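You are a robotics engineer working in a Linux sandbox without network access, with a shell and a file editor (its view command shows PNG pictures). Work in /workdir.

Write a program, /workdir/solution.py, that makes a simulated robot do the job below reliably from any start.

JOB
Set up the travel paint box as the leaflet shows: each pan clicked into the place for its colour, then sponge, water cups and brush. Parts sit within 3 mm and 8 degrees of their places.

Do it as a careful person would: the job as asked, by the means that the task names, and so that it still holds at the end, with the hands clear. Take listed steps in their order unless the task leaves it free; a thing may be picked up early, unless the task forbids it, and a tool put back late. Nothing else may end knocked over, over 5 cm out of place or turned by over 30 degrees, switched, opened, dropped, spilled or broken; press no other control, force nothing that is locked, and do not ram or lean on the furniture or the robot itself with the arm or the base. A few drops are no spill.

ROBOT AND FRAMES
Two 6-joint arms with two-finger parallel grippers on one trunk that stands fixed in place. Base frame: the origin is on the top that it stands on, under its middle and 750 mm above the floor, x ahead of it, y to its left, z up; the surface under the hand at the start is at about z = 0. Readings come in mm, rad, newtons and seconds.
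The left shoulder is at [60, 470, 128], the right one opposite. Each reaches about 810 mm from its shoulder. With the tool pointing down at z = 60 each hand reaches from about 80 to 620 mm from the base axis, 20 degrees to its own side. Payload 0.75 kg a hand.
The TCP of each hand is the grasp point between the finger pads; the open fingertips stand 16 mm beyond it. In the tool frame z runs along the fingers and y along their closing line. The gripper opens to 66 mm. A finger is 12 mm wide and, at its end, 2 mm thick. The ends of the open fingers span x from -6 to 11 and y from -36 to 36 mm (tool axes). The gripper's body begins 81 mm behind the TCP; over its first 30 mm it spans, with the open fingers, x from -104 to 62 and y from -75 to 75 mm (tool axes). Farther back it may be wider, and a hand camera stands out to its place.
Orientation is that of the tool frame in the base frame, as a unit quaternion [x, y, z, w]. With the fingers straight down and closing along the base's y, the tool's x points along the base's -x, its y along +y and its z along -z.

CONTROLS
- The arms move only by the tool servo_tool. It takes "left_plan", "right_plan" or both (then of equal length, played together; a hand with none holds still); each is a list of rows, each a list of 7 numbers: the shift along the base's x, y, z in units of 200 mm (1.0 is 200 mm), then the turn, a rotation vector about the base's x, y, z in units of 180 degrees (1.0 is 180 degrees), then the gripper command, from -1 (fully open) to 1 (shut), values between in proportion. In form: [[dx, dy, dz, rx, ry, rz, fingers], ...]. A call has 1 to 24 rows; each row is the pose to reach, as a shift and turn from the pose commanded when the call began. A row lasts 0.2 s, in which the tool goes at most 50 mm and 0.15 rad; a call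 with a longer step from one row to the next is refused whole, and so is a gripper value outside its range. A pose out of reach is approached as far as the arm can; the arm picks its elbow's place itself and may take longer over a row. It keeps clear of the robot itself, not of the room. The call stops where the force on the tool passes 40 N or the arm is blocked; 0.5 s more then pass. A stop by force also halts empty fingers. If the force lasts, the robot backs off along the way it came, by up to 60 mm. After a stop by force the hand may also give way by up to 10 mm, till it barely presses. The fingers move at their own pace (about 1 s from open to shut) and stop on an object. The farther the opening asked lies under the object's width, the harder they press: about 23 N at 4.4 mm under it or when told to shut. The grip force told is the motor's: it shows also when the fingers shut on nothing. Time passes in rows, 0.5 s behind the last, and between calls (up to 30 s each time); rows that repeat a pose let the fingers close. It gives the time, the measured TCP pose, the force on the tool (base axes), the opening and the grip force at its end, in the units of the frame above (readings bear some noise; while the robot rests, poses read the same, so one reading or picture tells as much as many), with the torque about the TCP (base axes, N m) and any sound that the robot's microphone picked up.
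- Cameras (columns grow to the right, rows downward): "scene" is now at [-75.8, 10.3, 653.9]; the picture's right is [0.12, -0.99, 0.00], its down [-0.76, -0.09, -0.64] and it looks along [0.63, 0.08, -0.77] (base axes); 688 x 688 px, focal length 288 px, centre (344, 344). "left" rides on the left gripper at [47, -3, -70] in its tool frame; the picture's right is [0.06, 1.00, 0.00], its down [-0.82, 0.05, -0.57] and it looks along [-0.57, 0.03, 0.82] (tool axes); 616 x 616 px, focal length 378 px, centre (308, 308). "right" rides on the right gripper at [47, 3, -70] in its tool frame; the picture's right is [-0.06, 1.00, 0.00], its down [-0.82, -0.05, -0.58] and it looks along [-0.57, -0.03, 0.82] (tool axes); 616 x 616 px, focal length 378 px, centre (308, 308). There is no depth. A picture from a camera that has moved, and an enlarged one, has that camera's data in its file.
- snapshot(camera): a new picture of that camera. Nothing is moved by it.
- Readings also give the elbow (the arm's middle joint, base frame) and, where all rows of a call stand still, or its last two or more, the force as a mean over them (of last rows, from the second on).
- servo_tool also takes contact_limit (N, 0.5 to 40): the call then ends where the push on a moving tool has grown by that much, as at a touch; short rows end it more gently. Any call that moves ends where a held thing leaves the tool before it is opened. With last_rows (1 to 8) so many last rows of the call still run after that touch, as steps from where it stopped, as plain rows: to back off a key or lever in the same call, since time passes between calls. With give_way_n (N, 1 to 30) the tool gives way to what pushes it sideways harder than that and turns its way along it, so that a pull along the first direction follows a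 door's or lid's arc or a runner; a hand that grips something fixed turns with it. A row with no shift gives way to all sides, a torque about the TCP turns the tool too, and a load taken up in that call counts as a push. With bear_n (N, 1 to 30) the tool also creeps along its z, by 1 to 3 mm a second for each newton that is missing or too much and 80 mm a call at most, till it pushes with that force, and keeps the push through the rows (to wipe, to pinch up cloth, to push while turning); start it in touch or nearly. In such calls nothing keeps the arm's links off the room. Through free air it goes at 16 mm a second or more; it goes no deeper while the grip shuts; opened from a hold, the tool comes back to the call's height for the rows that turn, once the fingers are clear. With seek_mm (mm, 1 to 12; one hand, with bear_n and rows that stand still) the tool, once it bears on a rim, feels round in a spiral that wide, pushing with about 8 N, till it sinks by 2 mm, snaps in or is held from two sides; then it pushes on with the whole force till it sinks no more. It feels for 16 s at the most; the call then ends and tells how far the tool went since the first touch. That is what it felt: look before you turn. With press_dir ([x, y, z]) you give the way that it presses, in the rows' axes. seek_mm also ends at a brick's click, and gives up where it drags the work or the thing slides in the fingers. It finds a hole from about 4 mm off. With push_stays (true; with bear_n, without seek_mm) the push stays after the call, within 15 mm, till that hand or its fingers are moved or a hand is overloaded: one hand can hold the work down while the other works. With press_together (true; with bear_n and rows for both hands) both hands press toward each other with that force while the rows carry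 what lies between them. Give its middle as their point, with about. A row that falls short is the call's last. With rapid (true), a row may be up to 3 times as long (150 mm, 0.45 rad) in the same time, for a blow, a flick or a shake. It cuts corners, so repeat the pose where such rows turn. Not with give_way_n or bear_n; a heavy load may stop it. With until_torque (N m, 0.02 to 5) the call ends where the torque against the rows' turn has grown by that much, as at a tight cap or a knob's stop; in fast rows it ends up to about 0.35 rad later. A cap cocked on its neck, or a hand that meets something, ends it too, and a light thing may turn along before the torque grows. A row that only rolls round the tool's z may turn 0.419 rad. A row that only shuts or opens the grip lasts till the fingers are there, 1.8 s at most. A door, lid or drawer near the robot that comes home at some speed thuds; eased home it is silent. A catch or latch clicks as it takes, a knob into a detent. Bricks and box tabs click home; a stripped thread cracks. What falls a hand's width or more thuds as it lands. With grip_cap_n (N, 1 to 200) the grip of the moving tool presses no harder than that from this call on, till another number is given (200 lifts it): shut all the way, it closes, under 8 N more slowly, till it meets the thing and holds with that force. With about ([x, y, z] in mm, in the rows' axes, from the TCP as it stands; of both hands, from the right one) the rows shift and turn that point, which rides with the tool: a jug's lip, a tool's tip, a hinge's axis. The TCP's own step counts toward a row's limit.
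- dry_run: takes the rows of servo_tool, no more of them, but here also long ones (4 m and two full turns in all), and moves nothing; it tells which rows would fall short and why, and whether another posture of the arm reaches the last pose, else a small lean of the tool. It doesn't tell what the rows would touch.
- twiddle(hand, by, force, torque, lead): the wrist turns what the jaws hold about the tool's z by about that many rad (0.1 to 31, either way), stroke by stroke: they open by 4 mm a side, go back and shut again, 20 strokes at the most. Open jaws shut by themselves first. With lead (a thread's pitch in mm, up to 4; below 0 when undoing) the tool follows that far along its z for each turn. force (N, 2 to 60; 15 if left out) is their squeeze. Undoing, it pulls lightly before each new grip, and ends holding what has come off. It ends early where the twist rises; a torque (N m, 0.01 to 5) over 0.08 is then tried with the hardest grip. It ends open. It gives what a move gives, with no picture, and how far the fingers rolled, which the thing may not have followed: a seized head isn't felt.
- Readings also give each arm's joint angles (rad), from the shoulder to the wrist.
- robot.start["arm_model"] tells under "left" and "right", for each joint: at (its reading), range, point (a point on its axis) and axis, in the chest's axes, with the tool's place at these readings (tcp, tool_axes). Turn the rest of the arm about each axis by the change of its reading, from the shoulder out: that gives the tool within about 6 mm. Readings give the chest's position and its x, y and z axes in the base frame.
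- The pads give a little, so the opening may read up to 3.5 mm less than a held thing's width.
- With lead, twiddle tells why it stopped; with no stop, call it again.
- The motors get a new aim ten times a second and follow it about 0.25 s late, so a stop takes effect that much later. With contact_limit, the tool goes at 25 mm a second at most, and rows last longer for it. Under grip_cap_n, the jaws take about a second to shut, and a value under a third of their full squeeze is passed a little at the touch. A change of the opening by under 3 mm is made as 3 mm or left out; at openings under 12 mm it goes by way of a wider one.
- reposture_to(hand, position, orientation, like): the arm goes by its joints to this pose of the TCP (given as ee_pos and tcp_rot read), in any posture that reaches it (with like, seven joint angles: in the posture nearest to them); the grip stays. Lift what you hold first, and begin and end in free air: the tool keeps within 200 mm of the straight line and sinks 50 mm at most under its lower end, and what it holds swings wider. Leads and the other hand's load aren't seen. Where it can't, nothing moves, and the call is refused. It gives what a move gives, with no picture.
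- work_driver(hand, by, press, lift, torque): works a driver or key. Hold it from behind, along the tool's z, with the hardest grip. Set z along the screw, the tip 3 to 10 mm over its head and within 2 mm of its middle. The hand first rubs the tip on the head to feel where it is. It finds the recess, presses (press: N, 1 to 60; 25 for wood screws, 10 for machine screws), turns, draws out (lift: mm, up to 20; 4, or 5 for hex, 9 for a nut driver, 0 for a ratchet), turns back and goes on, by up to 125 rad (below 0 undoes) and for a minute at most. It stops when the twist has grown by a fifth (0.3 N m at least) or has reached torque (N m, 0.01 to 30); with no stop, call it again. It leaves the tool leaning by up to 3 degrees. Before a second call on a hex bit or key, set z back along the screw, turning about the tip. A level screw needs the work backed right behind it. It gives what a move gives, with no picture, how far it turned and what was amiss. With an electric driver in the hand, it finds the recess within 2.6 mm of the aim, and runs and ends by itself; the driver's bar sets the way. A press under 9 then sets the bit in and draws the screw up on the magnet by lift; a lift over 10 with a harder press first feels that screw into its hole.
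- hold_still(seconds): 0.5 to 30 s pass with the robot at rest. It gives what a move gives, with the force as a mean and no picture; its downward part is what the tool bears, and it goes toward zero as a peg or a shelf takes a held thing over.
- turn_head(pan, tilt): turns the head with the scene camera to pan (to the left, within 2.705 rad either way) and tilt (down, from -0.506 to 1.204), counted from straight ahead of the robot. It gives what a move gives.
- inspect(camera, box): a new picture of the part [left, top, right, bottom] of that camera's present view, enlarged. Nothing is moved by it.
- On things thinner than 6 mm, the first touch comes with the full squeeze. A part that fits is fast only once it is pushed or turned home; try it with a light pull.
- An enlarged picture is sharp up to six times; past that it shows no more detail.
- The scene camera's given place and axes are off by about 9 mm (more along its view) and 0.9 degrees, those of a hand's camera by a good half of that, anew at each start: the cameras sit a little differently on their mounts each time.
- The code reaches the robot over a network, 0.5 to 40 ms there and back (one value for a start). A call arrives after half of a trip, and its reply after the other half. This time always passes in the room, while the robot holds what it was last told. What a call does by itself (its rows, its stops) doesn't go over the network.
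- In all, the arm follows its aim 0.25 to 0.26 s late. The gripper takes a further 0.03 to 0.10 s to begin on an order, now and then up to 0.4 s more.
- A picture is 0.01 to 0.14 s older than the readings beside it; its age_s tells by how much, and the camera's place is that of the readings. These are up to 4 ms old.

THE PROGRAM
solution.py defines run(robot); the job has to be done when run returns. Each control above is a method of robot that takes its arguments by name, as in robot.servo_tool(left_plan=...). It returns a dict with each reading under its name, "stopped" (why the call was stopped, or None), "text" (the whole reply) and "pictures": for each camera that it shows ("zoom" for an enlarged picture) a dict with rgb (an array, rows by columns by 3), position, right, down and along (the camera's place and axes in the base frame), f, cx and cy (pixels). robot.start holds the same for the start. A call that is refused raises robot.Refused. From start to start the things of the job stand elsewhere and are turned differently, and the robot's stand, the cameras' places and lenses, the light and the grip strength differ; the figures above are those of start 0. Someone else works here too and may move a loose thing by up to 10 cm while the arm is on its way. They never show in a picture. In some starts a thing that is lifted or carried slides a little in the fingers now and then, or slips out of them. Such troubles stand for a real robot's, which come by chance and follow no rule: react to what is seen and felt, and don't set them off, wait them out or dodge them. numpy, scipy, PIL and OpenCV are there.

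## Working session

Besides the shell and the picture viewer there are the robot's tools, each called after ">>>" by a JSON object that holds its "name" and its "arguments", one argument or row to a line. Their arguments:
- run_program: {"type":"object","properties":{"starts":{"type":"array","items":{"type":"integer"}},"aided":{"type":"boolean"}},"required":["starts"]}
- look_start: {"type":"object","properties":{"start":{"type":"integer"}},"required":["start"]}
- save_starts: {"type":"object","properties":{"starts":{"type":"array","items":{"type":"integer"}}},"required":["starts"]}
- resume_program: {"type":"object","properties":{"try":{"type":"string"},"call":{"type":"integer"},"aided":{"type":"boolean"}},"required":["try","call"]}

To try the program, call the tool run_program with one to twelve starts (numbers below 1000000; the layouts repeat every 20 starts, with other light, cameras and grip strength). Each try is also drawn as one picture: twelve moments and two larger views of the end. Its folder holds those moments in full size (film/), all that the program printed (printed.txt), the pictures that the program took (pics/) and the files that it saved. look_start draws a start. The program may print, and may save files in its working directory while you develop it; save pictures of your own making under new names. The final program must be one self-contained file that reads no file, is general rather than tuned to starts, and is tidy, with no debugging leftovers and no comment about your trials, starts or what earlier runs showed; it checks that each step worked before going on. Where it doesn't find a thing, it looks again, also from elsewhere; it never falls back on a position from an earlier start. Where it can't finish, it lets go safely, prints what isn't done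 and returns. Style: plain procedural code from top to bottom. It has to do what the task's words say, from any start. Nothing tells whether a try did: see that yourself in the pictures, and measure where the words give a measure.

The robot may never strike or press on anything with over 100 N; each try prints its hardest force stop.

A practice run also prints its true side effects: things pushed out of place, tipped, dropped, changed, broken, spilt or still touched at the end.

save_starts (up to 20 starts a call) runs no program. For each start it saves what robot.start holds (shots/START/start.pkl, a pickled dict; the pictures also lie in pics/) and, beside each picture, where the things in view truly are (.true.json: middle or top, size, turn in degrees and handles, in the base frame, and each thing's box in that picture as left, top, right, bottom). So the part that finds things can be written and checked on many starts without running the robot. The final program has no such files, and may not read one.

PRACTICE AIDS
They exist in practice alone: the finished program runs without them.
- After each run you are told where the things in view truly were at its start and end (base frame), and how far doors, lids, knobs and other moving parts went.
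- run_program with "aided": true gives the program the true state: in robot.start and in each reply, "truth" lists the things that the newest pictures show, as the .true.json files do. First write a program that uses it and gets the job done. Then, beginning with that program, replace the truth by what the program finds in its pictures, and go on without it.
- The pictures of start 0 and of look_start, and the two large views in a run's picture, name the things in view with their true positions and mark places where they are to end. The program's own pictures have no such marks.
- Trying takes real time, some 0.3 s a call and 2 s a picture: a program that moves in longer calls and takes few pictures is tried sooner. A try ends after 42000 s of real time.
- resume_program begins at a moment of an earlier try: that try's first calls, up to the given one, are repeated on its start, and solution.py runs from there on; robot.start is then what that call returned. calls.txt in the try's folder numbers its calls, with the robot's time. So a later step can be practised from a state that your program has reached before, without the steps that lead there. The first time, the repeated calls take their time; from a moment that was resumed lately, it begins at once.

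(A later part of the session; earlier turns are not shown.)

```bash
cd /workdir && grep -E "seated\?|look pic|box " runs/024_start117/trace.txt runs/025_start117/trace.txt; grep -n "clicked" src/*.py devhook.py; cat src/p5*.py
```

```text
runs/024_start117/trace.txt:      box [-0.1 -2.1  1.3  0.3 -0.4  0. ] share 0.54 len 732
runs/024_start117/trace.txt:      seated? sponge True [ 2.2  0.9  2.8  1.  -3.8 -0.4] share 0.88 len 230 col 0.13
runs/024_start117/trace.txt:    look pic 3 sponge SEATED
runs/024_start117/trace.txt:      box [ 0.4  1.6  1.7 -0.1 -0.2 -0. ] share 0.57 len 766
runs/024_start117/trace.txt:      seated? sponge True [ 0.3 -0.  -0.2 -1.1  1.7 -1. ] share 0.89 len 176 col 0.10
runs/024_start117/trace.txt:    look pic 4 sponge SEATED
runs/024_start117/trace.txt:      box [-0.2  0.3  1.4 -0.  -0.2 -0.1] share 0.58 len 728
runs/024_start117/trace.txt:      seated? sponge True [ 0.  -0.  -0.7  0.9 -0.9  0.2] share 0.92 len 167 col 0.08
runs/024_start117/trace.txt:    look pic 5 sponge SEATED
runs/024_start117/trace.txt:      box [ 0.   0.1  1.6 -0.1  0.1  0.1] share 0.61 len 695
runs/024_start117/trace.txt:      seated? sponge True [-0.  -0.2 -0.4 -0.6  1.3 -0.8] share 0.88 len 169 col 0.12
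runs/024_start117/trace.txt:    look pic 6 sponge SEATED
runs/025_start117/trace.txt:      box [ 1.6 -1.1  1.4  0.1  0.4  0. ] share 0.62 len 644
runs/025_start117/trace.txt:      seated? sponge True [ 0.3 -0.  -0.2 -1.9  1.2 -0.8] share 0.87 len 163 col 0.09
runs/025_start117/trace.txt:    look pic 3 sponge SEATED
runs/025_start117/trace.txt:      box [ 0.3  0.   1.8 -0.1  0.2  0.1] share 0.55 len 697
runs/025_start117/trace.txt:      seated? sponge True [ 0.1 -0.  -0.6  0.7 -0.6  0.4] share 0.91 len 167 col 0.08
runs/025_start117/trace.txt:    look pic 4 sponge SEATED
runs/025_start117/trace.txt:      box [-0.   0.9  1.5 -0.1 -0.1  0.2] share 0.57 len 715
runs/025_start117/trace.txt:      seated? sponge True [-0.2  0.1 -0.5  0.9 -0.8  0.3] share 0.90 len 171 col 0.09
runs/025_start117/trace.txt:    look pic 5 sponge SEATED
runs/025_start117/trace.txt:      box [-0.1 -0.2  1.5 -0.  -0.2  0. ] share 0.59 len 677
runs/025_start117/trace.txt:      seated? sponge True [-0.3 -0.3 -0.4 -2.   1.  -0.7] share 0.88 len 163 col 0.11
runs/025_start117/trace.txt:    look pic 6 sponge SEATED
src/p6_world.py:72:             "seated": False, "clicked": kind != "pan", "done": False, "failed": [], "missed_at": []}
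src/p9_task.py:192:    return thing["seated"] and thing["clicked"]
src/p9_task.py:343:        thing["clicked"] = thing["kind"] != "pan" or cell["clicks"] > clicks
src/p9_task.py:389:    if thing["clicked"]:
src/p9_task.py:392:        thing["clicked"] = click_in(cell, thing) or thing["seated"] and click_in(cell, thing)
src/p9_task.py:406:    """Works on one part until it sits in its place; a pan must also have clicked."""


# ---------------------------------------------------------------- calibration
# Each arm has 18 errors: joint offsets, joint flex under weight, and its camera's place.

ERROR_SPREAD = np.r_[0.04, 0.04, 0.04, 0.04, 0.04, 0.08, [1e-6, 0.003, 0.003, 0.003, 0.003, 1e-6], 5, 5, 5, [0.012] * 3]


def mount(cell, hand):
    return nudged(cell[hand]["mount"], cell[hand]["errors"][12:])


def take_picture(cell, camera, box=None):
    if box is None:
        return send(cell, "snapshot", camera=camera)["pictures"][camera]
    return send(cell, "inspect", camera=camera, box=[int(v) for v in box])["pictures"]["zoom"]


def hand_view(cell, hand):
    tool = true_pose(cell, hand)
    fingers = [moved_solid(tool, planes) for planes in finger_solids(gap_of(cell, hand))]
    return dict(make_view(take_picture(cell, hand), tool @ mount(cell, hand), fingers), white=cell[hand]["white"])


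def refit_box(view, T, reaches=(4, 3, 2, 1, 1), model=BOX_MODEL):
    return fit_model(view, model, T, reaches, spread=(20, 20, 20, 0.05, 0.05, 0.05))


def find_box(view, guess, radius, wobble, model=BOX_MODEL):
    """The box's pose as this view shows it, or None. As the pockets repeat, it is also tried one pocket further."""
    steps = np.arange(-wobble, wobble + 0.01, 0.05)
    turns = np.array([turn((a, b, c)) @ guess[:3, :3] for a in steps for b in steps for c in steps])
    starts = propose(view, model, turns, guess[:3, 3], radius, 3.5, 6) + [guess]
    T = max((refit_box(view, T, (9, 7, 5, 3, 2, 1), model) for T in starts), key=lambda fit: fit[1])[0]
    fits = [refit_box(view, shifted(T, T[:3, 1] * 23 * k), (7, 5, 3, 2, 1, 1), model) for k in (-1, 0, 1)]
    T, share, length = max(fits, key=lambda fit: fit[1])
    return T if share > 0.6 and length > 500 else None


def see_fingers(cell, hand, view):
    """The camera's place on the hand as the fingers in its picture tell it, or None."""
    model = finger_model(gap_of(cell, hand))
    view = dict(view, T=cell[hand]["mount"], solids=[])
    fits = [fit_model(view, model, pose(p=start), (8, 6, 4, 2, 1, 0.5, 0.5), pose(), (5, 5, 5, 0.012, 0.012, 0.012))
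            for start in ((0, 0, 0), (4, 0, 0), (-4, 0, 0), (0, 4, 0), (0, -4, 0))]
    T, share, _ = max(fits, key=lambda fit: fit[1])
    return inverse(T) @ cell[hand]["mount"] if share > 0.85 else None


def solve_errors(cell):
    """Finds the box's place and the arms' errors that explain all sightings of box and fingers."""
    def box_pose(x):
        return pose(turn(x[2] * EZ), (x[0], x[1], RIB_LEVEL))

    def misses(x):
        errors = dict(zip(SIDE, x[3:].reshape(2, 18) * ERROR_SPREAD))
        out = [x[3:]]
        for hand, q, load, box, fingers in cell["sightings"]:
            e = errors[hand]
            camera = nudged(cell[hand]["mount"], e[12:])
            seen = forward(hand, q + e[:6] + e[6:12] * load)[0] @ camera @ box
            out.append(difference(seen, box_pose(x)) / (0.5, 0.5, 0.7, 0.004, 0.004, 0.003))
            if fingers is not None:
                out.append(difference(camera @ inverse(fingers) @ pose(p=(4, 0, 12)), pose(p=(4, 0, 12)))
                           / (0.3, 0.3, 0.5, 0.012, 0.012, 0.008))
        return np.concatenate(out + [difference(box_pose(x), cell["box_guess"])[[0, 1, 5]] / (10, 10, 0.02)])

    start = np.r_[cell["box"][:2, 3], turn_vector(cell["box"][:3, :3])[2],
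                  np.ravel([cell[hand]["errors"] / ERROR_SPREAD for hand in SIDE])]
    x = least_squares(misses, start, loss="soft_l1", f_scale=2, x_scale="jac", max_nfev=12).x
    cell["box"] = box_pose(x)
    for hand, errors in zip(SIDE, x[3:].reshape(2, 18) * ERROR_SPREAD):
        cell[hand]["errors"] = errors


def viewing_pose(cell, hand, target, far, R):
    """The tool pose with the axes R whose camera has the target, so far away, above the fingers."""
    camera = pose(R) @ mount(cell, hand)
    return pose(R, target - camera[:3, 3] - far * unit(camera[:3, 2] - 0.3 * camera[:3, 1]))


def calibration_poses(cell, hand):
    """Tool poses from which the camera sees the box, in postures that differ as much as they can."""
    random, tools = np.random.default_rng(0), []
    for _ in range(1500):
        R = turn(np.r_[random.uniform(-0.55, 0.55, 2), 0]) @ turn(random.uniform(-np.pi, np.pi) * EZ) @ DOWN
        T = viewing_pose(cell, hand, cell["box"][:3, 3], random.uniform(170, 290), R)
        q = angles_for(cell, hand, T)
        if q is not None and abs(q[5]) < 2.7 and T[2, 3] > 85 and -(T @ mount(cell, hand))[2, 2] > 0.72:
            tools.append(T)
    tools = np.array(tools)
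    tools = tools[room_for(fixed_solids(cell), tools, 66) > 40]
    q = backward(hand, tools)
    chosen = [np.argmin(np.abs(q[:, 3]) + np.abs(q[:, 1] + q[:, 2] + q[:, 4] - np.pi))]
    for _ in range(8):
        chosen.append(np.argmax(np.linalg.norm((q[:, None] - q[chosen]) * (3, 3, 2, 1.5, 1.5, 0.5), axis=2).min(1)))
    return tools[sorted(chosen, key=lambda i: q[i, 5])]


def calibrate(cell, hand):
    """Learns the arm's errors, and its camera's white, from pictures of the empty box."""
    shots, earlier = [], cell["sightings"]
    for T in calibration_poses(cell, hand):
        if travel(cell, hand, T):
            view = hand_view(cell, hand)
            shots.append((read_angles(cell, hand), view, see_fingers(cell, hand, view)))
    for search in (True, False):
        cell["sightings"], errors = list(earlier), cell[hand]["errors"]
        for q, view, fingers in shots:
            load = weight_torques(hand, q)
            view["T"] = forward(hand, q + errors[:6] + errors[6:12] * load)[0] @ mount(cell, hand)
            box, share, _ = (find_box(view, cell["box"], 45, 0.1), 1, 0) if search else refit_box(view, cell["box"])
            if box is not None and share > 0.6:
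                cell["sightings"].append((hand, q, load, inverse(view["T"]) @ box, fingers))
        solve_errors(cell)
    cell[hand]["white"] = white_of(cell, [view for _, view, _ in shots])
    return len(cell["sightings"]) - len(earlier) >= 5
```

```bash
cd /workdir && cat src/p1*.py src/p2*.py src/p3*.py
```

```text
"""Sets up the travel paint box: the twelve pans, then the sponge, the water cups and the brush.

The robot finds the box, calibrates its arms and cameras on it, and finds the parts by their edges and
colours. Each part is taken to its place, by way of a free spot where it must be turned over or change
hands, and is then looked at; a pan is also pressed until it is heard to click.

Lengths are in mm. A pose is a 4 x 4 matrix in the base frame unless another is named. The dict "cell"
holds what is known of the robot and the things on the table.
"""

import cv2
import numpy as np
from scipy.ndimage import gaussian_filter1d
from scipy.optimize import least_squares, linear_sum_assignment
from scipy.sparse import csr_matrix
from scipy.spatial import ConvexHull
from scipy.spatial.transform import Rotation

SIDE = {"left": 1, "right": -1}
EX, EY, EZ = np.eye(3)
DOWN = np.diag([-1.0, 1.0, -1.0])


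# ---------------------------------------------------------------- geometry

def turn(vector):
    return Rotation.from_rotvec(np.asarray(vector, float)).as_matrix()


def turn_vector(R):
    return Rotation.from_matrix(R).as_rotvec()


def pose(R=None, p=(0, 0, 0)):
    T = np.eye(4)
    T[:3, 3] = p
    if R is not None:
        T[:3, :3] = R
    return T


def inverse(T):
    return pose(T[:3, :3].T, -T[:3, :3].T @ T[:3, 3])


def apply(T, X):
    return np.asarray(X, float) @ T[:3, :3].T + T[:3, 3]


def shifted(T, d):
    return T + pose(p=d) - np.eye(4)


def nudged(T, x):
    """T shifted by x[:3] and turned about its own origin by x[3:]."""
    return pose(turn(x[3:]) @ T[:3, :3], T[:3, 3] + x[:3])


def difference(A, B):
    """The shift and turn that take pose B to pose A."""
    return np.r_[A[:3, 3] - B[:3, 3], turn_vector(A[:3, :3] @ B[:3, :3].T)]


def is_near(A, B, mm, rad=np.inf):
    d = difference(A, B)
    return np.linalg.norm(d[:3]) < mm and np.linalg.norm(d[3:]) < rad


def unit(v):
    return v / (np.linalg.norm(v, axis=-1, keepdims=True) + 1e-12)


def corners(low, high):
    return np.array([(x, y, z) for x in (low[0], high[0]) for y in (low[1], high[1])
                     for z in (low[2], high[2])], float)


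def spins(count):
    return [turn(a * EZ) for a in np.arange(count) * 2 * np.pi / count]


def prism(radius, low, high, sides=12):
    return np.array([R @ (radius, 0, z) for R in spins(sides) for z in (low, high)])


def solid(points):
    """The convex hull of points as planes: inside is where all are negative."""
    return np.unique(ConvexHull(points).equations.round(6), axis=0)


def moved_solid(T, planes):
    normals = planes[:, :3] @ T[:3, :3].T
    return np.c_[normals, planes[:, 3] - normals @ T[:3, 3]]


def clearance(planes, X):
    """How far the points X are outside a solid, at least; negative inside."""
    return (planes[:, :3] @ X.reshape(-1, 3).T + planes[:, 3:]).max(0).reshape(X.shape[:-1])


def hides(planes, eye, X):
    """Which of the points X the solid hides from the eye."""
    start = planes[:, :3] @ eye + planes[:, 3]
    rate = (X - eye) @ planes[:, :3].T + 1e-9
    t = -start / rate
    enter = np.where(rate < 0, t, 0).max(1)
    leave = np.where(rate > 0, t, 1).min(1)
    return (np.minimum(leave, 1) - enter) * np.linalg.norm(X - eye, axis=1) > 0.3


# ---------------------------------------------------------------- the arms' kinematics

def forward(hand, q):
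    """Tool pose and Jacobian at the six joint angles q."""
    s = SIDE[hand]
    links = ((60, 470 * s, 128), (0, 0, 0), (59.55, 0, 300), (0, 0, 0), (0, 0, 300), (0, 0, 0))
    R, p, axes, points = np.eye(3), np.zeros(3), np.zeros((6, 3)), np.zeros((6, 3))
    for j in range(6):
        p = p + R @ links[j]
        c, n = np.cos(q[j]), np.sin(q[j])
        if j in (1, 2, 4):
            axes[j], R = R[:, 1], R @ ((c, 0, n), (0, 1, 0), (-n, 0, c))
        else:
            axes[j], R = -s * R[:, 2], R @ ((c, s * n, 0), (-s * n, c, 0), (0, 0, 1))
        points[j] = p
    p = p + 199.8 * R[:, 2]
    return pose(R, p), np.hstack([np.cross(axes, p - points), axes]).T


def backward(hand, T):
    """Joint angles (elbow up, wrist bent down) for one or many tool poses T; NaN where out of reach."""
    s = SIDE[hand]
    x, y, z = np.moveaxis(T[..., :3, 3] - 199.8 * T[..., :3, 2] - (60, 470 * s, 128), -1, 0)
    upper, fore, crook, far = np.hypot(59.55, 300), 300, np.arctan2(59.55, 300), np.sqrt(x ** 2 + y ** 2 + z ** 2)
    far = np.where((far > 60) & (far < upper + fore), far, np.nan)
    lean = np.arctan2(np.hypot(x, y), z) - np.arccos((upper ** 2 + far ** 2 - fore ** 2) / (2 * upper * far))
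    bend = np.pi - np.arccos((upper ** 2 + fore ** 2 - far ** 2) / (2 * upper * fore))
    azimuth, pitch = np.arctan2(y, x), lean + bend
    out, side = (np.stack([np.cos(a), np.sin(a), 0 * a], -1) for a in (azimuth, azimuth + np.pi / 2))
    along = np.sin(pitch)[..., None] * out + np.cos(pitch)[..., None] * EZ
    W = np.stack([np.cross(side, along), side, along], -2) @ T[..., :3, :3]
    return np.stack([-s * azimuth, lean - crook, bend + crook, -s * np.arctan2(W[..., 1, 2], W[..., 0, 2]),
                     np.arccos(np.clip(W[..., 2, 2], -1, 1)), -s * np.arctan2(W[..., 2, 1], -W[..., 2, 0])], -1)


# ---------------------------------------------------------------- what the things look like
# A model is a table of short edge pieces. Its columns: place, piece vector, the way to the
# brighter side (zero if unknown), the normals of the two faces that meet there, and its sort.

MARKING, OUTLINE, RIB, GROOVE, CREASE = range(5)
NONE = np.zeros(3)


def line(a, b, sort, face=EZ, other=None, bright=NONE, spacing=3.0):
    a, b = np.array(a, float), np.array(b, float)
    n = max(1, int(round(np.linalg.norm(b - a) / spacing)))
    rest = np.r_[(b - a) / n, bright, face, face if other is None else other, sort]
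    return np.c_[a + np.outer((np.arange(n) + 0.5) / n, b - a), np.tile(rest, (n, 1))]


def circle(centre, radius, sort, pieces, face=(0, 1), bright=(0, 0)):
    """A circle round z. The face's normal and the brighter side are given as (outward, upward)."""
    ways = [np.array([np.cos(a), np.sin(a), 0]) for a in np.linspace(0, 2 * np.pi, pieces + 1)]
    return np.vstack([line(centre + radius * a, centre + radius * b, sort, face[0] * a + face[1] * EZ,
                           bright=bright[0] * a + bright[1] * EZ, spacing=9) for a, b in zip(ways, ways[1:])])


def moved_model(T, model):
    vectors = model[:, 3:15].reshape(-1, 4, 3) @ T[:3, :3].T
    return np.c_[apply(T, model[:, :3]), vectors.reshape(-1, 12), model[:, 15]]


def block_model(size, sort, rounding=0.0, spacing=3.0):
    """The twelve edges of a block; a rounded edge is made of three."""
    half, rows = np.array(size) / 2, []
    bounds = np.linspace(0, np.pi / 2, 4 if rounding else 2)
    for i in range(3):
        along, u, v = np.roll(np.eye(3), -i, 0)
        for a, b in ((u, v), (u, -v), (-u, v), (-u, -v)):
            faces = np.outer(np.cos(bounds), a) + np.outer(np.sin(bounds), b)
            for face, other in zip(faces, faces[1:]):
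                middle = (a + b) * (half - rounding) + rounding * unit(face + other)
                rows.append(line(middle - 0.93 * along * half, middle + 0.93 * along * half,
                                 sort, face, other, spacing=spacing))
    return np.vstack(rows)


def round_model(profile, facets, spacing=3.0):
    """The outline of a body turned about z, from its (radius, z) profile, bottom to top."""
    rows, step = [], 2 * np.pi / facets
    path = np.array([(0, profile[0][1])] + list(profile) + [(0, profile[-1][1])], float)
    slopes = unit(np.diff(path, axis=0))
    for angle in np.arange(facets) * step:
        def at(r, z, a):
            return np.array([r * np.cos(angle + a), r * np.sin(angle + a), z])

        def normal(i, a):
            return at(slopes[i, 1], -slopes[i, 0], a)

        for i in (1, len(path) - 2):
            rows.append(line(at(*path[i], -step / 2), at(*path[i], step / 2), OUTLINE,
                             normal(i - 1, 0), normal(i, 0), spacing=9))
        for i in np.nonzero(np.diff(path[:, 1]) > 3)[0]:
            rows.append(line(at(*path[i], 0), at(*path[i + 1], 0), OUTLINE,
                             normal(i, -step / 2), normal(i, step / 2), spacing=spacing))
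    return np.vstack(rows)


def block_patches(size, faces):
    """Points on these faces of a block, each with its normal; they miss the writing on a pan's label."""
    inner = np.array([(x, y, z) for x in (-0.6, 0, 0.6) for y in (-0.85, -0.72, 0.72, 0.85) for z in (-0.1, 0.1, 0.3)])
    return np.unique([np.r_[np.where(face, face, p) * size / 2, face] for face in faces for p in inner], axis=0)


def round_patches(rings):
    """Points on rings round z, each ring given as radius, height and the (outward, upward) normal."""
    return np.array([np.r_[R @ (r, 0, z), R @ (out, 0, up)] for r, z, out, up in rings for R in spins(12)])


def pan_model(white):
    """A white body with paint sunk into its top and a label round it; both hardly show on the white pan."""
    half = np.array((9.5, 15, 6))
    rows = [block_model((19, 30, 11.9), OUTLINE)] + white * [block_model((18.5, 29.6, 11.5), CREASE)]
    for out, along in ((EX, EY), (-EX, EY), (EY, EX), (-EY, EX)):
        a, b = (out - along) * half + 1.2 * along, (out + along) * half - 1.2 * along
        if white:
            rows.append(line(a + 5.45 * EZ - 1.15 * out, b + 5.45 * EZ - 1.15 * out, GROOVE, EZ, 0.6 * EZ - 0.8 * out))
        else:
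            rows.append(line(a + 6 * EZ - out, b + 6 * EZ - out, MARKING, bright=out))
            rows += [line(a + z * EZ, b + z * EZ, MARKING, out, bright=np.sign(z) * EZ) for z in (-3.0, 4.05)]
    return np.vstack(rows)


def sponge_model():
    return np.vstack([block_model((16.1, 76.4, 20), OUTLINE, 1.8, 4), block_model((15.6, 75.2, 19.6), CREASE, 0, 4)])


def cup_model():
    return np.vstack([round_model([(17.2, -14.05), (17.3, 11.9), (17.75, 11.9), (17.75, 14.05)], 36),
                      circle(14.05 * EZ, 15.55, MARKING, 36, bright=(1, 0))])


def brush_model():
    """The brush along z, with its bristles up. But for its ferrule, it is darker than what lies behind."""
    profile = [(3.5, -71), (4.2, -69), (4.3, -8), (4.1, 22), (3.2, 48.5), (3.25, 53), (2.7, 59), (1.5, 65), (0.2, 71)]
    outline = round_model(profile, 18, 4)
    dark = (np.abs(outline[:, 2:3] - 35) > 13.5) & (outline[:, 2:3] > -70)
    outline[:, 6:9] = dark * unit(outline[:, 9:12] + outline[:, 12:15])
    return np.vstack([outline, circle(22 * EZ, 4.3, MARKING, 12, (1, 0), (0, 1)),
                      circle(48.5 * EZ, 3.2, MARKING, 12, (1, 0), (0, -1))])


def finger_model(gap):
    rows = []
    for s in (1, -1):
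        tip_out, back, tip_in, tip_far, inner = (np.array(P) * (1, s, 1) + (0, s * gap / 2, 0) for P in (
            (9, 1.45, 16), (14.9, 15.3, -14.6), (9, -0.1, 16), (-1, -0.1, 16), (-12.1, 3, -14.6)))
        for p, q, bright, n in ((tip_out, back, EX, 12), (tip_in, tip_far, -s * EY, 8), (tip_far, inner, -s * EY, 12)):
            rows.append(line(p + 0.08 * (q - p), q + 0.08 * (p - q), MARKING, -EZ, bright=bright,
                             spacing=0.84 * np.linalg.norm(q - p) / n))
    return np.vstack(rows)


def hand_points():
    """Points all over a shut hand in its tool frame, each with the side to which it opens."""
    sections = np.array([(-81, -36, 28, 3, 42), (-14.6, -12.1, 14.9, 3, 15.3), (16, -1, 9, 0, 1.6)]).T
    rows = []
    for z in (16, 13, 10, 6, 1, -6, -14.6, -30, -50, -81):
        x0, x1, y0, y1 = (np.interp(z, sections[0], column) for column in sections[1:])
        rows += [(x, s * y, z, s) for x in (x0, (x0 + x1) / 2, x1) for y in (y0, y1) for s in (1, -1)]
    rows += [(x, y, -81, 0) for x in (-104, 62) for y in np.linspace(-75, 75, 9)]
    rows += [(x, y, -81, 0) for x in (-70, -35, 0, 30) for y in (-75, 75)]
    rows += [(x, y, -115, 0) for x in (-104, 62) for y in (-75, 75)]
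    rows += [(x, y, z, 0) for x, z in ((64, -58), (77, -77)) for y in (-24, 0, 24)]
    return np.array(rows + [(*p, 0) for p in prism(50, -240, -170, 6)])


def finger_solids(gap):
    return [solid(HAND[HAND[:, 3] == s, :3] + s * (gap / 2 - 0.75) * EY) for s in (1, -1)]


def box_model():
    """The ridges of the box. Its frame: the middle of its floor, at the height of the pockets' ribs."""
    rows = []
    for s in (1, -1):
        for i in range(7):
            y = 4.3 + 23 * (i - 3)
            rows.append(line((s * 13.6, y, 0), (s * 40.8, y, 0), RIB, spacing=4))
        for x in (10.5, 43.9):
            rows.append(line((s * x, -64.8, 0.3), (s * x, 73.2, 0.3), RIB, spacing=4))
        rows.append(line((-35.5, 95 + s * 9.8, 2.9), (35.5, 95 + s * 9.8, 2.9), RIB, spacing=4))
        rows.append(line((s * 39.9, 88, 2.9), (s * 39.9, 102, 2.9), RIB))
        rows.append(circle(np.array([s * 27.2, -93.35, 2.15]), 19, RIB, 28))
        rows.append(line((s * 60.5, -113, 9.15), (s * 60.5, 113, 9.15), RIB, spacing=6))
        rows.append(line((-54, s * 118.9, 9.15), (54, s * 118.9, 9.15), RIB, spacing=5))
    return np.vstack(rows)


HAND = hand_points()
TIP = np.array([4.0, 0, 16])
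BOX_MODEL = box_model()
RIB_LEVEL = 18.0


# ---------------------------------------------------------------- fitting models to pictures

def camera_pose(picture):
    axes = np.c_[picture["right"], picture["down"], picture["along"]]
    return pose(Rotation.from_matrix(axes).as_matrix(), picture["position"])


def make_view(picture, T, solids=()):
    """A picture with the pose of its camera and the solids that may hide things in it."""
    return {"rgb": np.asarray(picture["rgb"], np.float32), "T": T, "f": picture["f"],
            "c": np.array([picture["cx"], picture["cy"]]) - 0.5, "solids": list(solids)}


def behind(view, solids):
    return dict(view, solids=view["solids"] + solids)


def project(view, X):
    local = (X - view["T"][:3, 3]) @ view["T"][:3, :3]
    return local[..., :2] / np.maximum(local[..., 2:], 1) * view["f"] + view["c"]


def rays(view, u):
    flat = (np.asarray(u, float) - view["c"]) / view["f"]
    return np.concatenate([flat, np.ones_like(flat[..., :1])], -1) @ view["T"][:3, :3].T


def on_level(view, u, z):
    """Where the rays through the pixels u meet the height z."""
    eye, ray = view["T"][:3, 3], rays(view, u)
    return eye + ray * (z - eye[2]) / np.minimum(ray[..., 2:], -1e-3)


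def sample(image, u, blank=0):
    flat = np.clip(u, -9999, 9999).reshape(len(u), -1, 2).astype(np.float32)
    values = cv2.remap(image, flat[..., 0], flat[..., 1], cv2.INTER_LINEAR, borderValue=(blank,) * 3)
    return values.reshape(u.shape[:-1] + image.shape[2:])


def in_sight(view, X, margin=3):
    u = project(view, X)
    seen = ((u > margin) & (u < np.array(view["rgb"].shape[1::-1]) - 1 - margin)).all(1)
    for planes in view["solids"]:
        seen &= ~hides(planes, view["T"][:3, 3], X)
    return seen


def facing(model, eyes):
    """Which edge pieces show from the eyes (given in the model's frame)."""
    to_eye = unit(eyes[..., None, :] - model[:, :3])
    a, b = (to_eye * model[:, 9:12]).sum(-1), (to_eye * model[:, 12:15]).sum(-1)
    return np.where(model[:, 15] == OUTLINE, a * b < 0, np.minimum(a, b) > 0.22)


def match_edges(view, model, T, reach):
    """Seeks each visible edge piece of the model within reach (mm) across itself.

    Gives the pieces' places, the planes through the eye in which the picture shows them,
    how strongly it shows them (0 to 1), and their lengths as seen."""
    eye = view["T"][:3, 3]
    model = model[facing(model, apply(inverse(T), eye))]
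    model = model[in_sight(view, apply(T, model[:, :3]))]
    X = apply(T, model[:, :3])
    if len(X) < 6:
        return X[:0], X[:0], np.zeros(0), np.zeros(0)
    u = project(view, X)
    scale = view["f"] / ((X - eye) @ view["T"][:3, 2])
    along = project(view, X + model[:, 3:6] @ T[:3, :3].T) - u
    across = unit(along[:, ::-1] * (1, -1))
    to_bright = ((project(view, X + model[:, 6:9] @ T[:3, :3].T) - u) * across).sum(1)
    across[to_bright < 0] *= -1
    pixel = 1 / np.median(scale)
    step = max(min(0.5 * pixel, 0.2), reach / 14)
    edge_blur, rib_blur = max(0.8 * pixel, 0.12 * reach) / step, max(0.8, pixel) / step
    is_rib = model[:, 15] == RIB
    n = int(reach / step + 3 * (rib_blur if is_rib.any() else edge_blur)) + 2
    offsets = np.arange(-n, n + 1) * step
    grid = (u[:, None, None] + (across * scale[:, None])[:, None, None] * offsets[:, None, None]
            + along[:, None, None] * np.linspace(-0.4, 0.4, 5)[:, None])
    profile = sample(view["rgb"], grid, np.nan).mean(2)
    level = gaussian_filter1d(profile, 2 * edge_blur, axis=1, truncate=2, mode="nearest")
    level = np.nanmean(np.nan_to_num(level[:, n - 1:n + 2], nan=99), axis=(1, 2))[:, None] + 20
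    slope = gaussian_filter1d(profile, edge_blur, order=1, axis=1, truncate=3) * (2.5 * edge_blur)
    signed = np.abs(model[:, 6:9]).any(1)[:, None]
    response = np.where(signed, (slope.mean(2) + slope.max(2)) / 2, np.sqrt((slope ** 2).mean(2)) * 1.2)
    thin = max(0.25, 0.9 * pixel) / step
    for sort, blur, gain in ((RIB, rib_blur, -4), (GROOVE, thin, 12), (CREASE, 1.5 * thin, -10)):
        chosen = model[:, 15] == sort
        if chosen.any():
            ridge = gain * blur ** 2 * gaussian_filter1d(profile[chosen].mean(2), blur, order=2, axis=1, truncate=3.5)
            response[chosen] = np.maximum(ridge, 1.5 * response[chosen]) if sort == CREASE else ridge
    response = np.nan_to_num(response / level)
    low, mid, high = response[:, :-2], response[:, 1:-1], response[:, 2:]
    offsets = offsets[1:-1]
    strength = np.clip(mid, 0, None) ** 2 / (mid ** 2 + 0.08 ** 2)
    strength *= (mid >= low) & (mid > high) & (np.abs(offsets) <= reach)
    best = np.arange(len(u)), np.argmax(strength * (1 + 0.3 * np.tanh(mid)) / (1 + (offsets / reach) ** 2), 1)
    low, mid, high = low[best], mid[best], high[best]
    shift = offsets[best[1]] + step * np.clip((low - high) / (2 * (low - 2 * mid + high) - 1e-9), -1, 1)
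    found = u + across * (shift * scale)[:, None]
    planes = unit(np.cross(rays(view, found), rays(view, found + along)))
    return X, planes, strength[best], np.linalg.norm(along, axis=1) / scale


def fit_model(view, model, T, reaches, prior=None, spread=(30, 30, 30, 1, 1, 1)):
    """Refines the pose T of a model, held to the prior within spread (mm and rad).

    Gives the pose, the share of the visible edge length that fits, and that length."""
    eye, prior, spread = view["T"][:3, 3], T if prior is None else prior, np.array(spread, float)
    pixel = np.linalg.norm(T[:3, 3] - eye) / view["f"]
    for reach in reaches:
        reach = max(reach, 1.5 * pixel)
        X, planes, strength, length = match_edges(view, model, T, reach)
        if len(X) == 0:
            return T, 0.0, 0.0
        local = apply(inverse(T), X)
        for noise in (reach / 2, reach / 3, reach / 5):
            X = apply(T, local)
            miss = ((X - eye) * planes).sum(1)
            J = np.c_[planes, np.cross(X - T[:3, 3], planes)]
            weight = strength * length / (noise ** 2 + miss ** 2) / 6
            H = (J.T * weight) @ J + np.diag(spread ** -2)
            T = nudged(T, -np.linalg.solve(H, J.T @ (weight * miss) + difference(T, prior) / spread ** 2))
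    miss = ((apply(T, local) - eye) * planes).sum(1)
    fits = strength * np.exp(-0.5 * (miss / max(0.3, 0.6 * pixel)) ** 2)
    return T, (fits * length).sum() / length.sum(), length.sum()


def edge_maps(view, centre, cell, half):
    """Edge strength round centre on a coarse grid: 16 signed and 8 unsigned directions."""
    eye = view["T"][:3, 3]
    far, z = np.linalg.norm(centre - eye), unit(centre - eye)
    x = unit(np.cross(view["T"][:3, 1], z))
    R = np.c_[x, np.cross(z, x), z]
    fine = (np.arange(4 * (2 * half + 1)) - 4 * half - 1.5) * cell / 4
    X = centre + fine[None, :, None] * R[:, 0] + fine[:, None, None] * R[:, 1]
    image = cv2.GaussianBlur(sample(view["rgb"], project(view, X), np.nan), (0, 0), 0.85)
    level = cv2.blur(np.nan_to_num(image.mean(2), nan=99), (5, 5))[..., None] + 20
    gx, gy = (np.nan_to_num(cv2.Sobel(image, cv2.CV_32F, *d) / level) * 0.35 for d in ((1, 0), (0, 1)))
    total = (gx ** 2 + gy ** 2).sum(2) + 1e-6
    maps = np.zeros((24, 2 * half + 1, 2 * half + 1), np.float32)
    for k in range(8):
        g = gx * np.float32(np.cos(k * np.pi / 8)) + gy * np.float32(np.sin(k * np.pi / 8))
        power = (g ** 2).sum(2)
        strength = power / (power + 3 * 0.08 ** 2) * (power / total) ** 3
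        rising = g.sum(2) > 0
        for i, m in ((k, strength * rising), (k + 8, strength * ~rising), (k + 16, strength)):
            wide = 0.6 * cv2.dilate(m, np.ones((8, 8))) + 0.4 * cv2.dilate(m, np.ones((4, 4)))
            maps[i] = wide[2::4, 2::4]
    return maps, R, far


def propose(view, model, turns, centre, radius, cell, count):
    """The poses within radius of centre, as seen, in which the model best meets the edges."""
    own = int(1.2 * np.linalg.norm(model[:, :3], axis=1).max() / cell) + 1
    free = int(np.ceil(radius / cell))
    maps, R, far = edge_maps(view, centre, cell, own + free)
    local = np.einsum("ji,hjk->hik", R, turns).astype(np.float32)
    h, k = np.nonzero(facing(model, -far * local[:, 2]))
    X, D, B = (np.einsum("nij,nj->ni", local[h], model[k, i:i + 3].astype(np.float32)) for i in (0, 3, 6))
    u = X[:, :2] * far / (far + X[:, 2:])
    D, B = (V[:, :2] - V[:, 2:] * u / far for V in (D, B))
    across = D[:, ::-1] * (1, -1)
    across[(across * B).sum(1) < 0] *= -1
    way = np.round(np.arctan2(across[:, 1], across[:, 0]) * 8 / np.pi).astype(int) % 16
    way = np.where(np.abs(B).any(1), way, 16 + way % 8)
    at = np.clip(np.round(u / cell).astype(int) + own, 0, 2 * own)
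    used, column = np.unique(np.ravel_multi_index((way, at[:, 1], at[:, 0]), (24, 2 * own + 1, 2 * own + 1)),
                             return_inverse=True)
    windows = np.lib.stride_tricks.sliding_window_view(maps - 0.4, (2 * free + 1,) * 2, axis=(1, 2))
    windows = windows[np.unravel_index(used, windows.shape[:3])].reshape(len(used), -1)
    lengths = csr_matrix((np.linalg.norm(D, axis=1).astype(np.float32), (h, column)), (len(turns), len(used)))
    scores = lengths @ windows
    shifts = (np.stack(np.unravel_index(scores.argmax(1), (2 * free + 1,) * 2), 1) - free) * cell
    poses = []
    for i in np.argsort(-scores.max(1))[:40 * count]:
        T = pose(turns[i], centre + R[:, 1] * shifts[i, 0] + R[:, 0] * shifts[i, 1])
        if all(np.linalg.norm(T[:3, 3] - P[:3, 3]) > 3 * cell or T[:3, 2] @ P[:3, 2] < 0.93
               or abs(T[:3, 1] @ P[:3, 1]) < 0.96 for P in poses):
            poses.append(T)
        if len(poses) == count:
            break
    return poses


def turn_grid(spins, step=15):
    """Orientations: z axes all over the sphere, each with so many spins in half a turn."""
    turns = []
    for tilt in np.radians(np.arange(0, 181, step)):
        ways = max(1, int(round(360 * np.sin(tilt) / step)))
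        for way in np.arange(ways) * 2 * np.pi / ways:
            lean = turn(way * EZ) @ turn(tilt * EY)
            turns += [lean @ turn(a * EZ) for a in np.arange(spins) * np.pi / spins]
    return np.array(turns)
```

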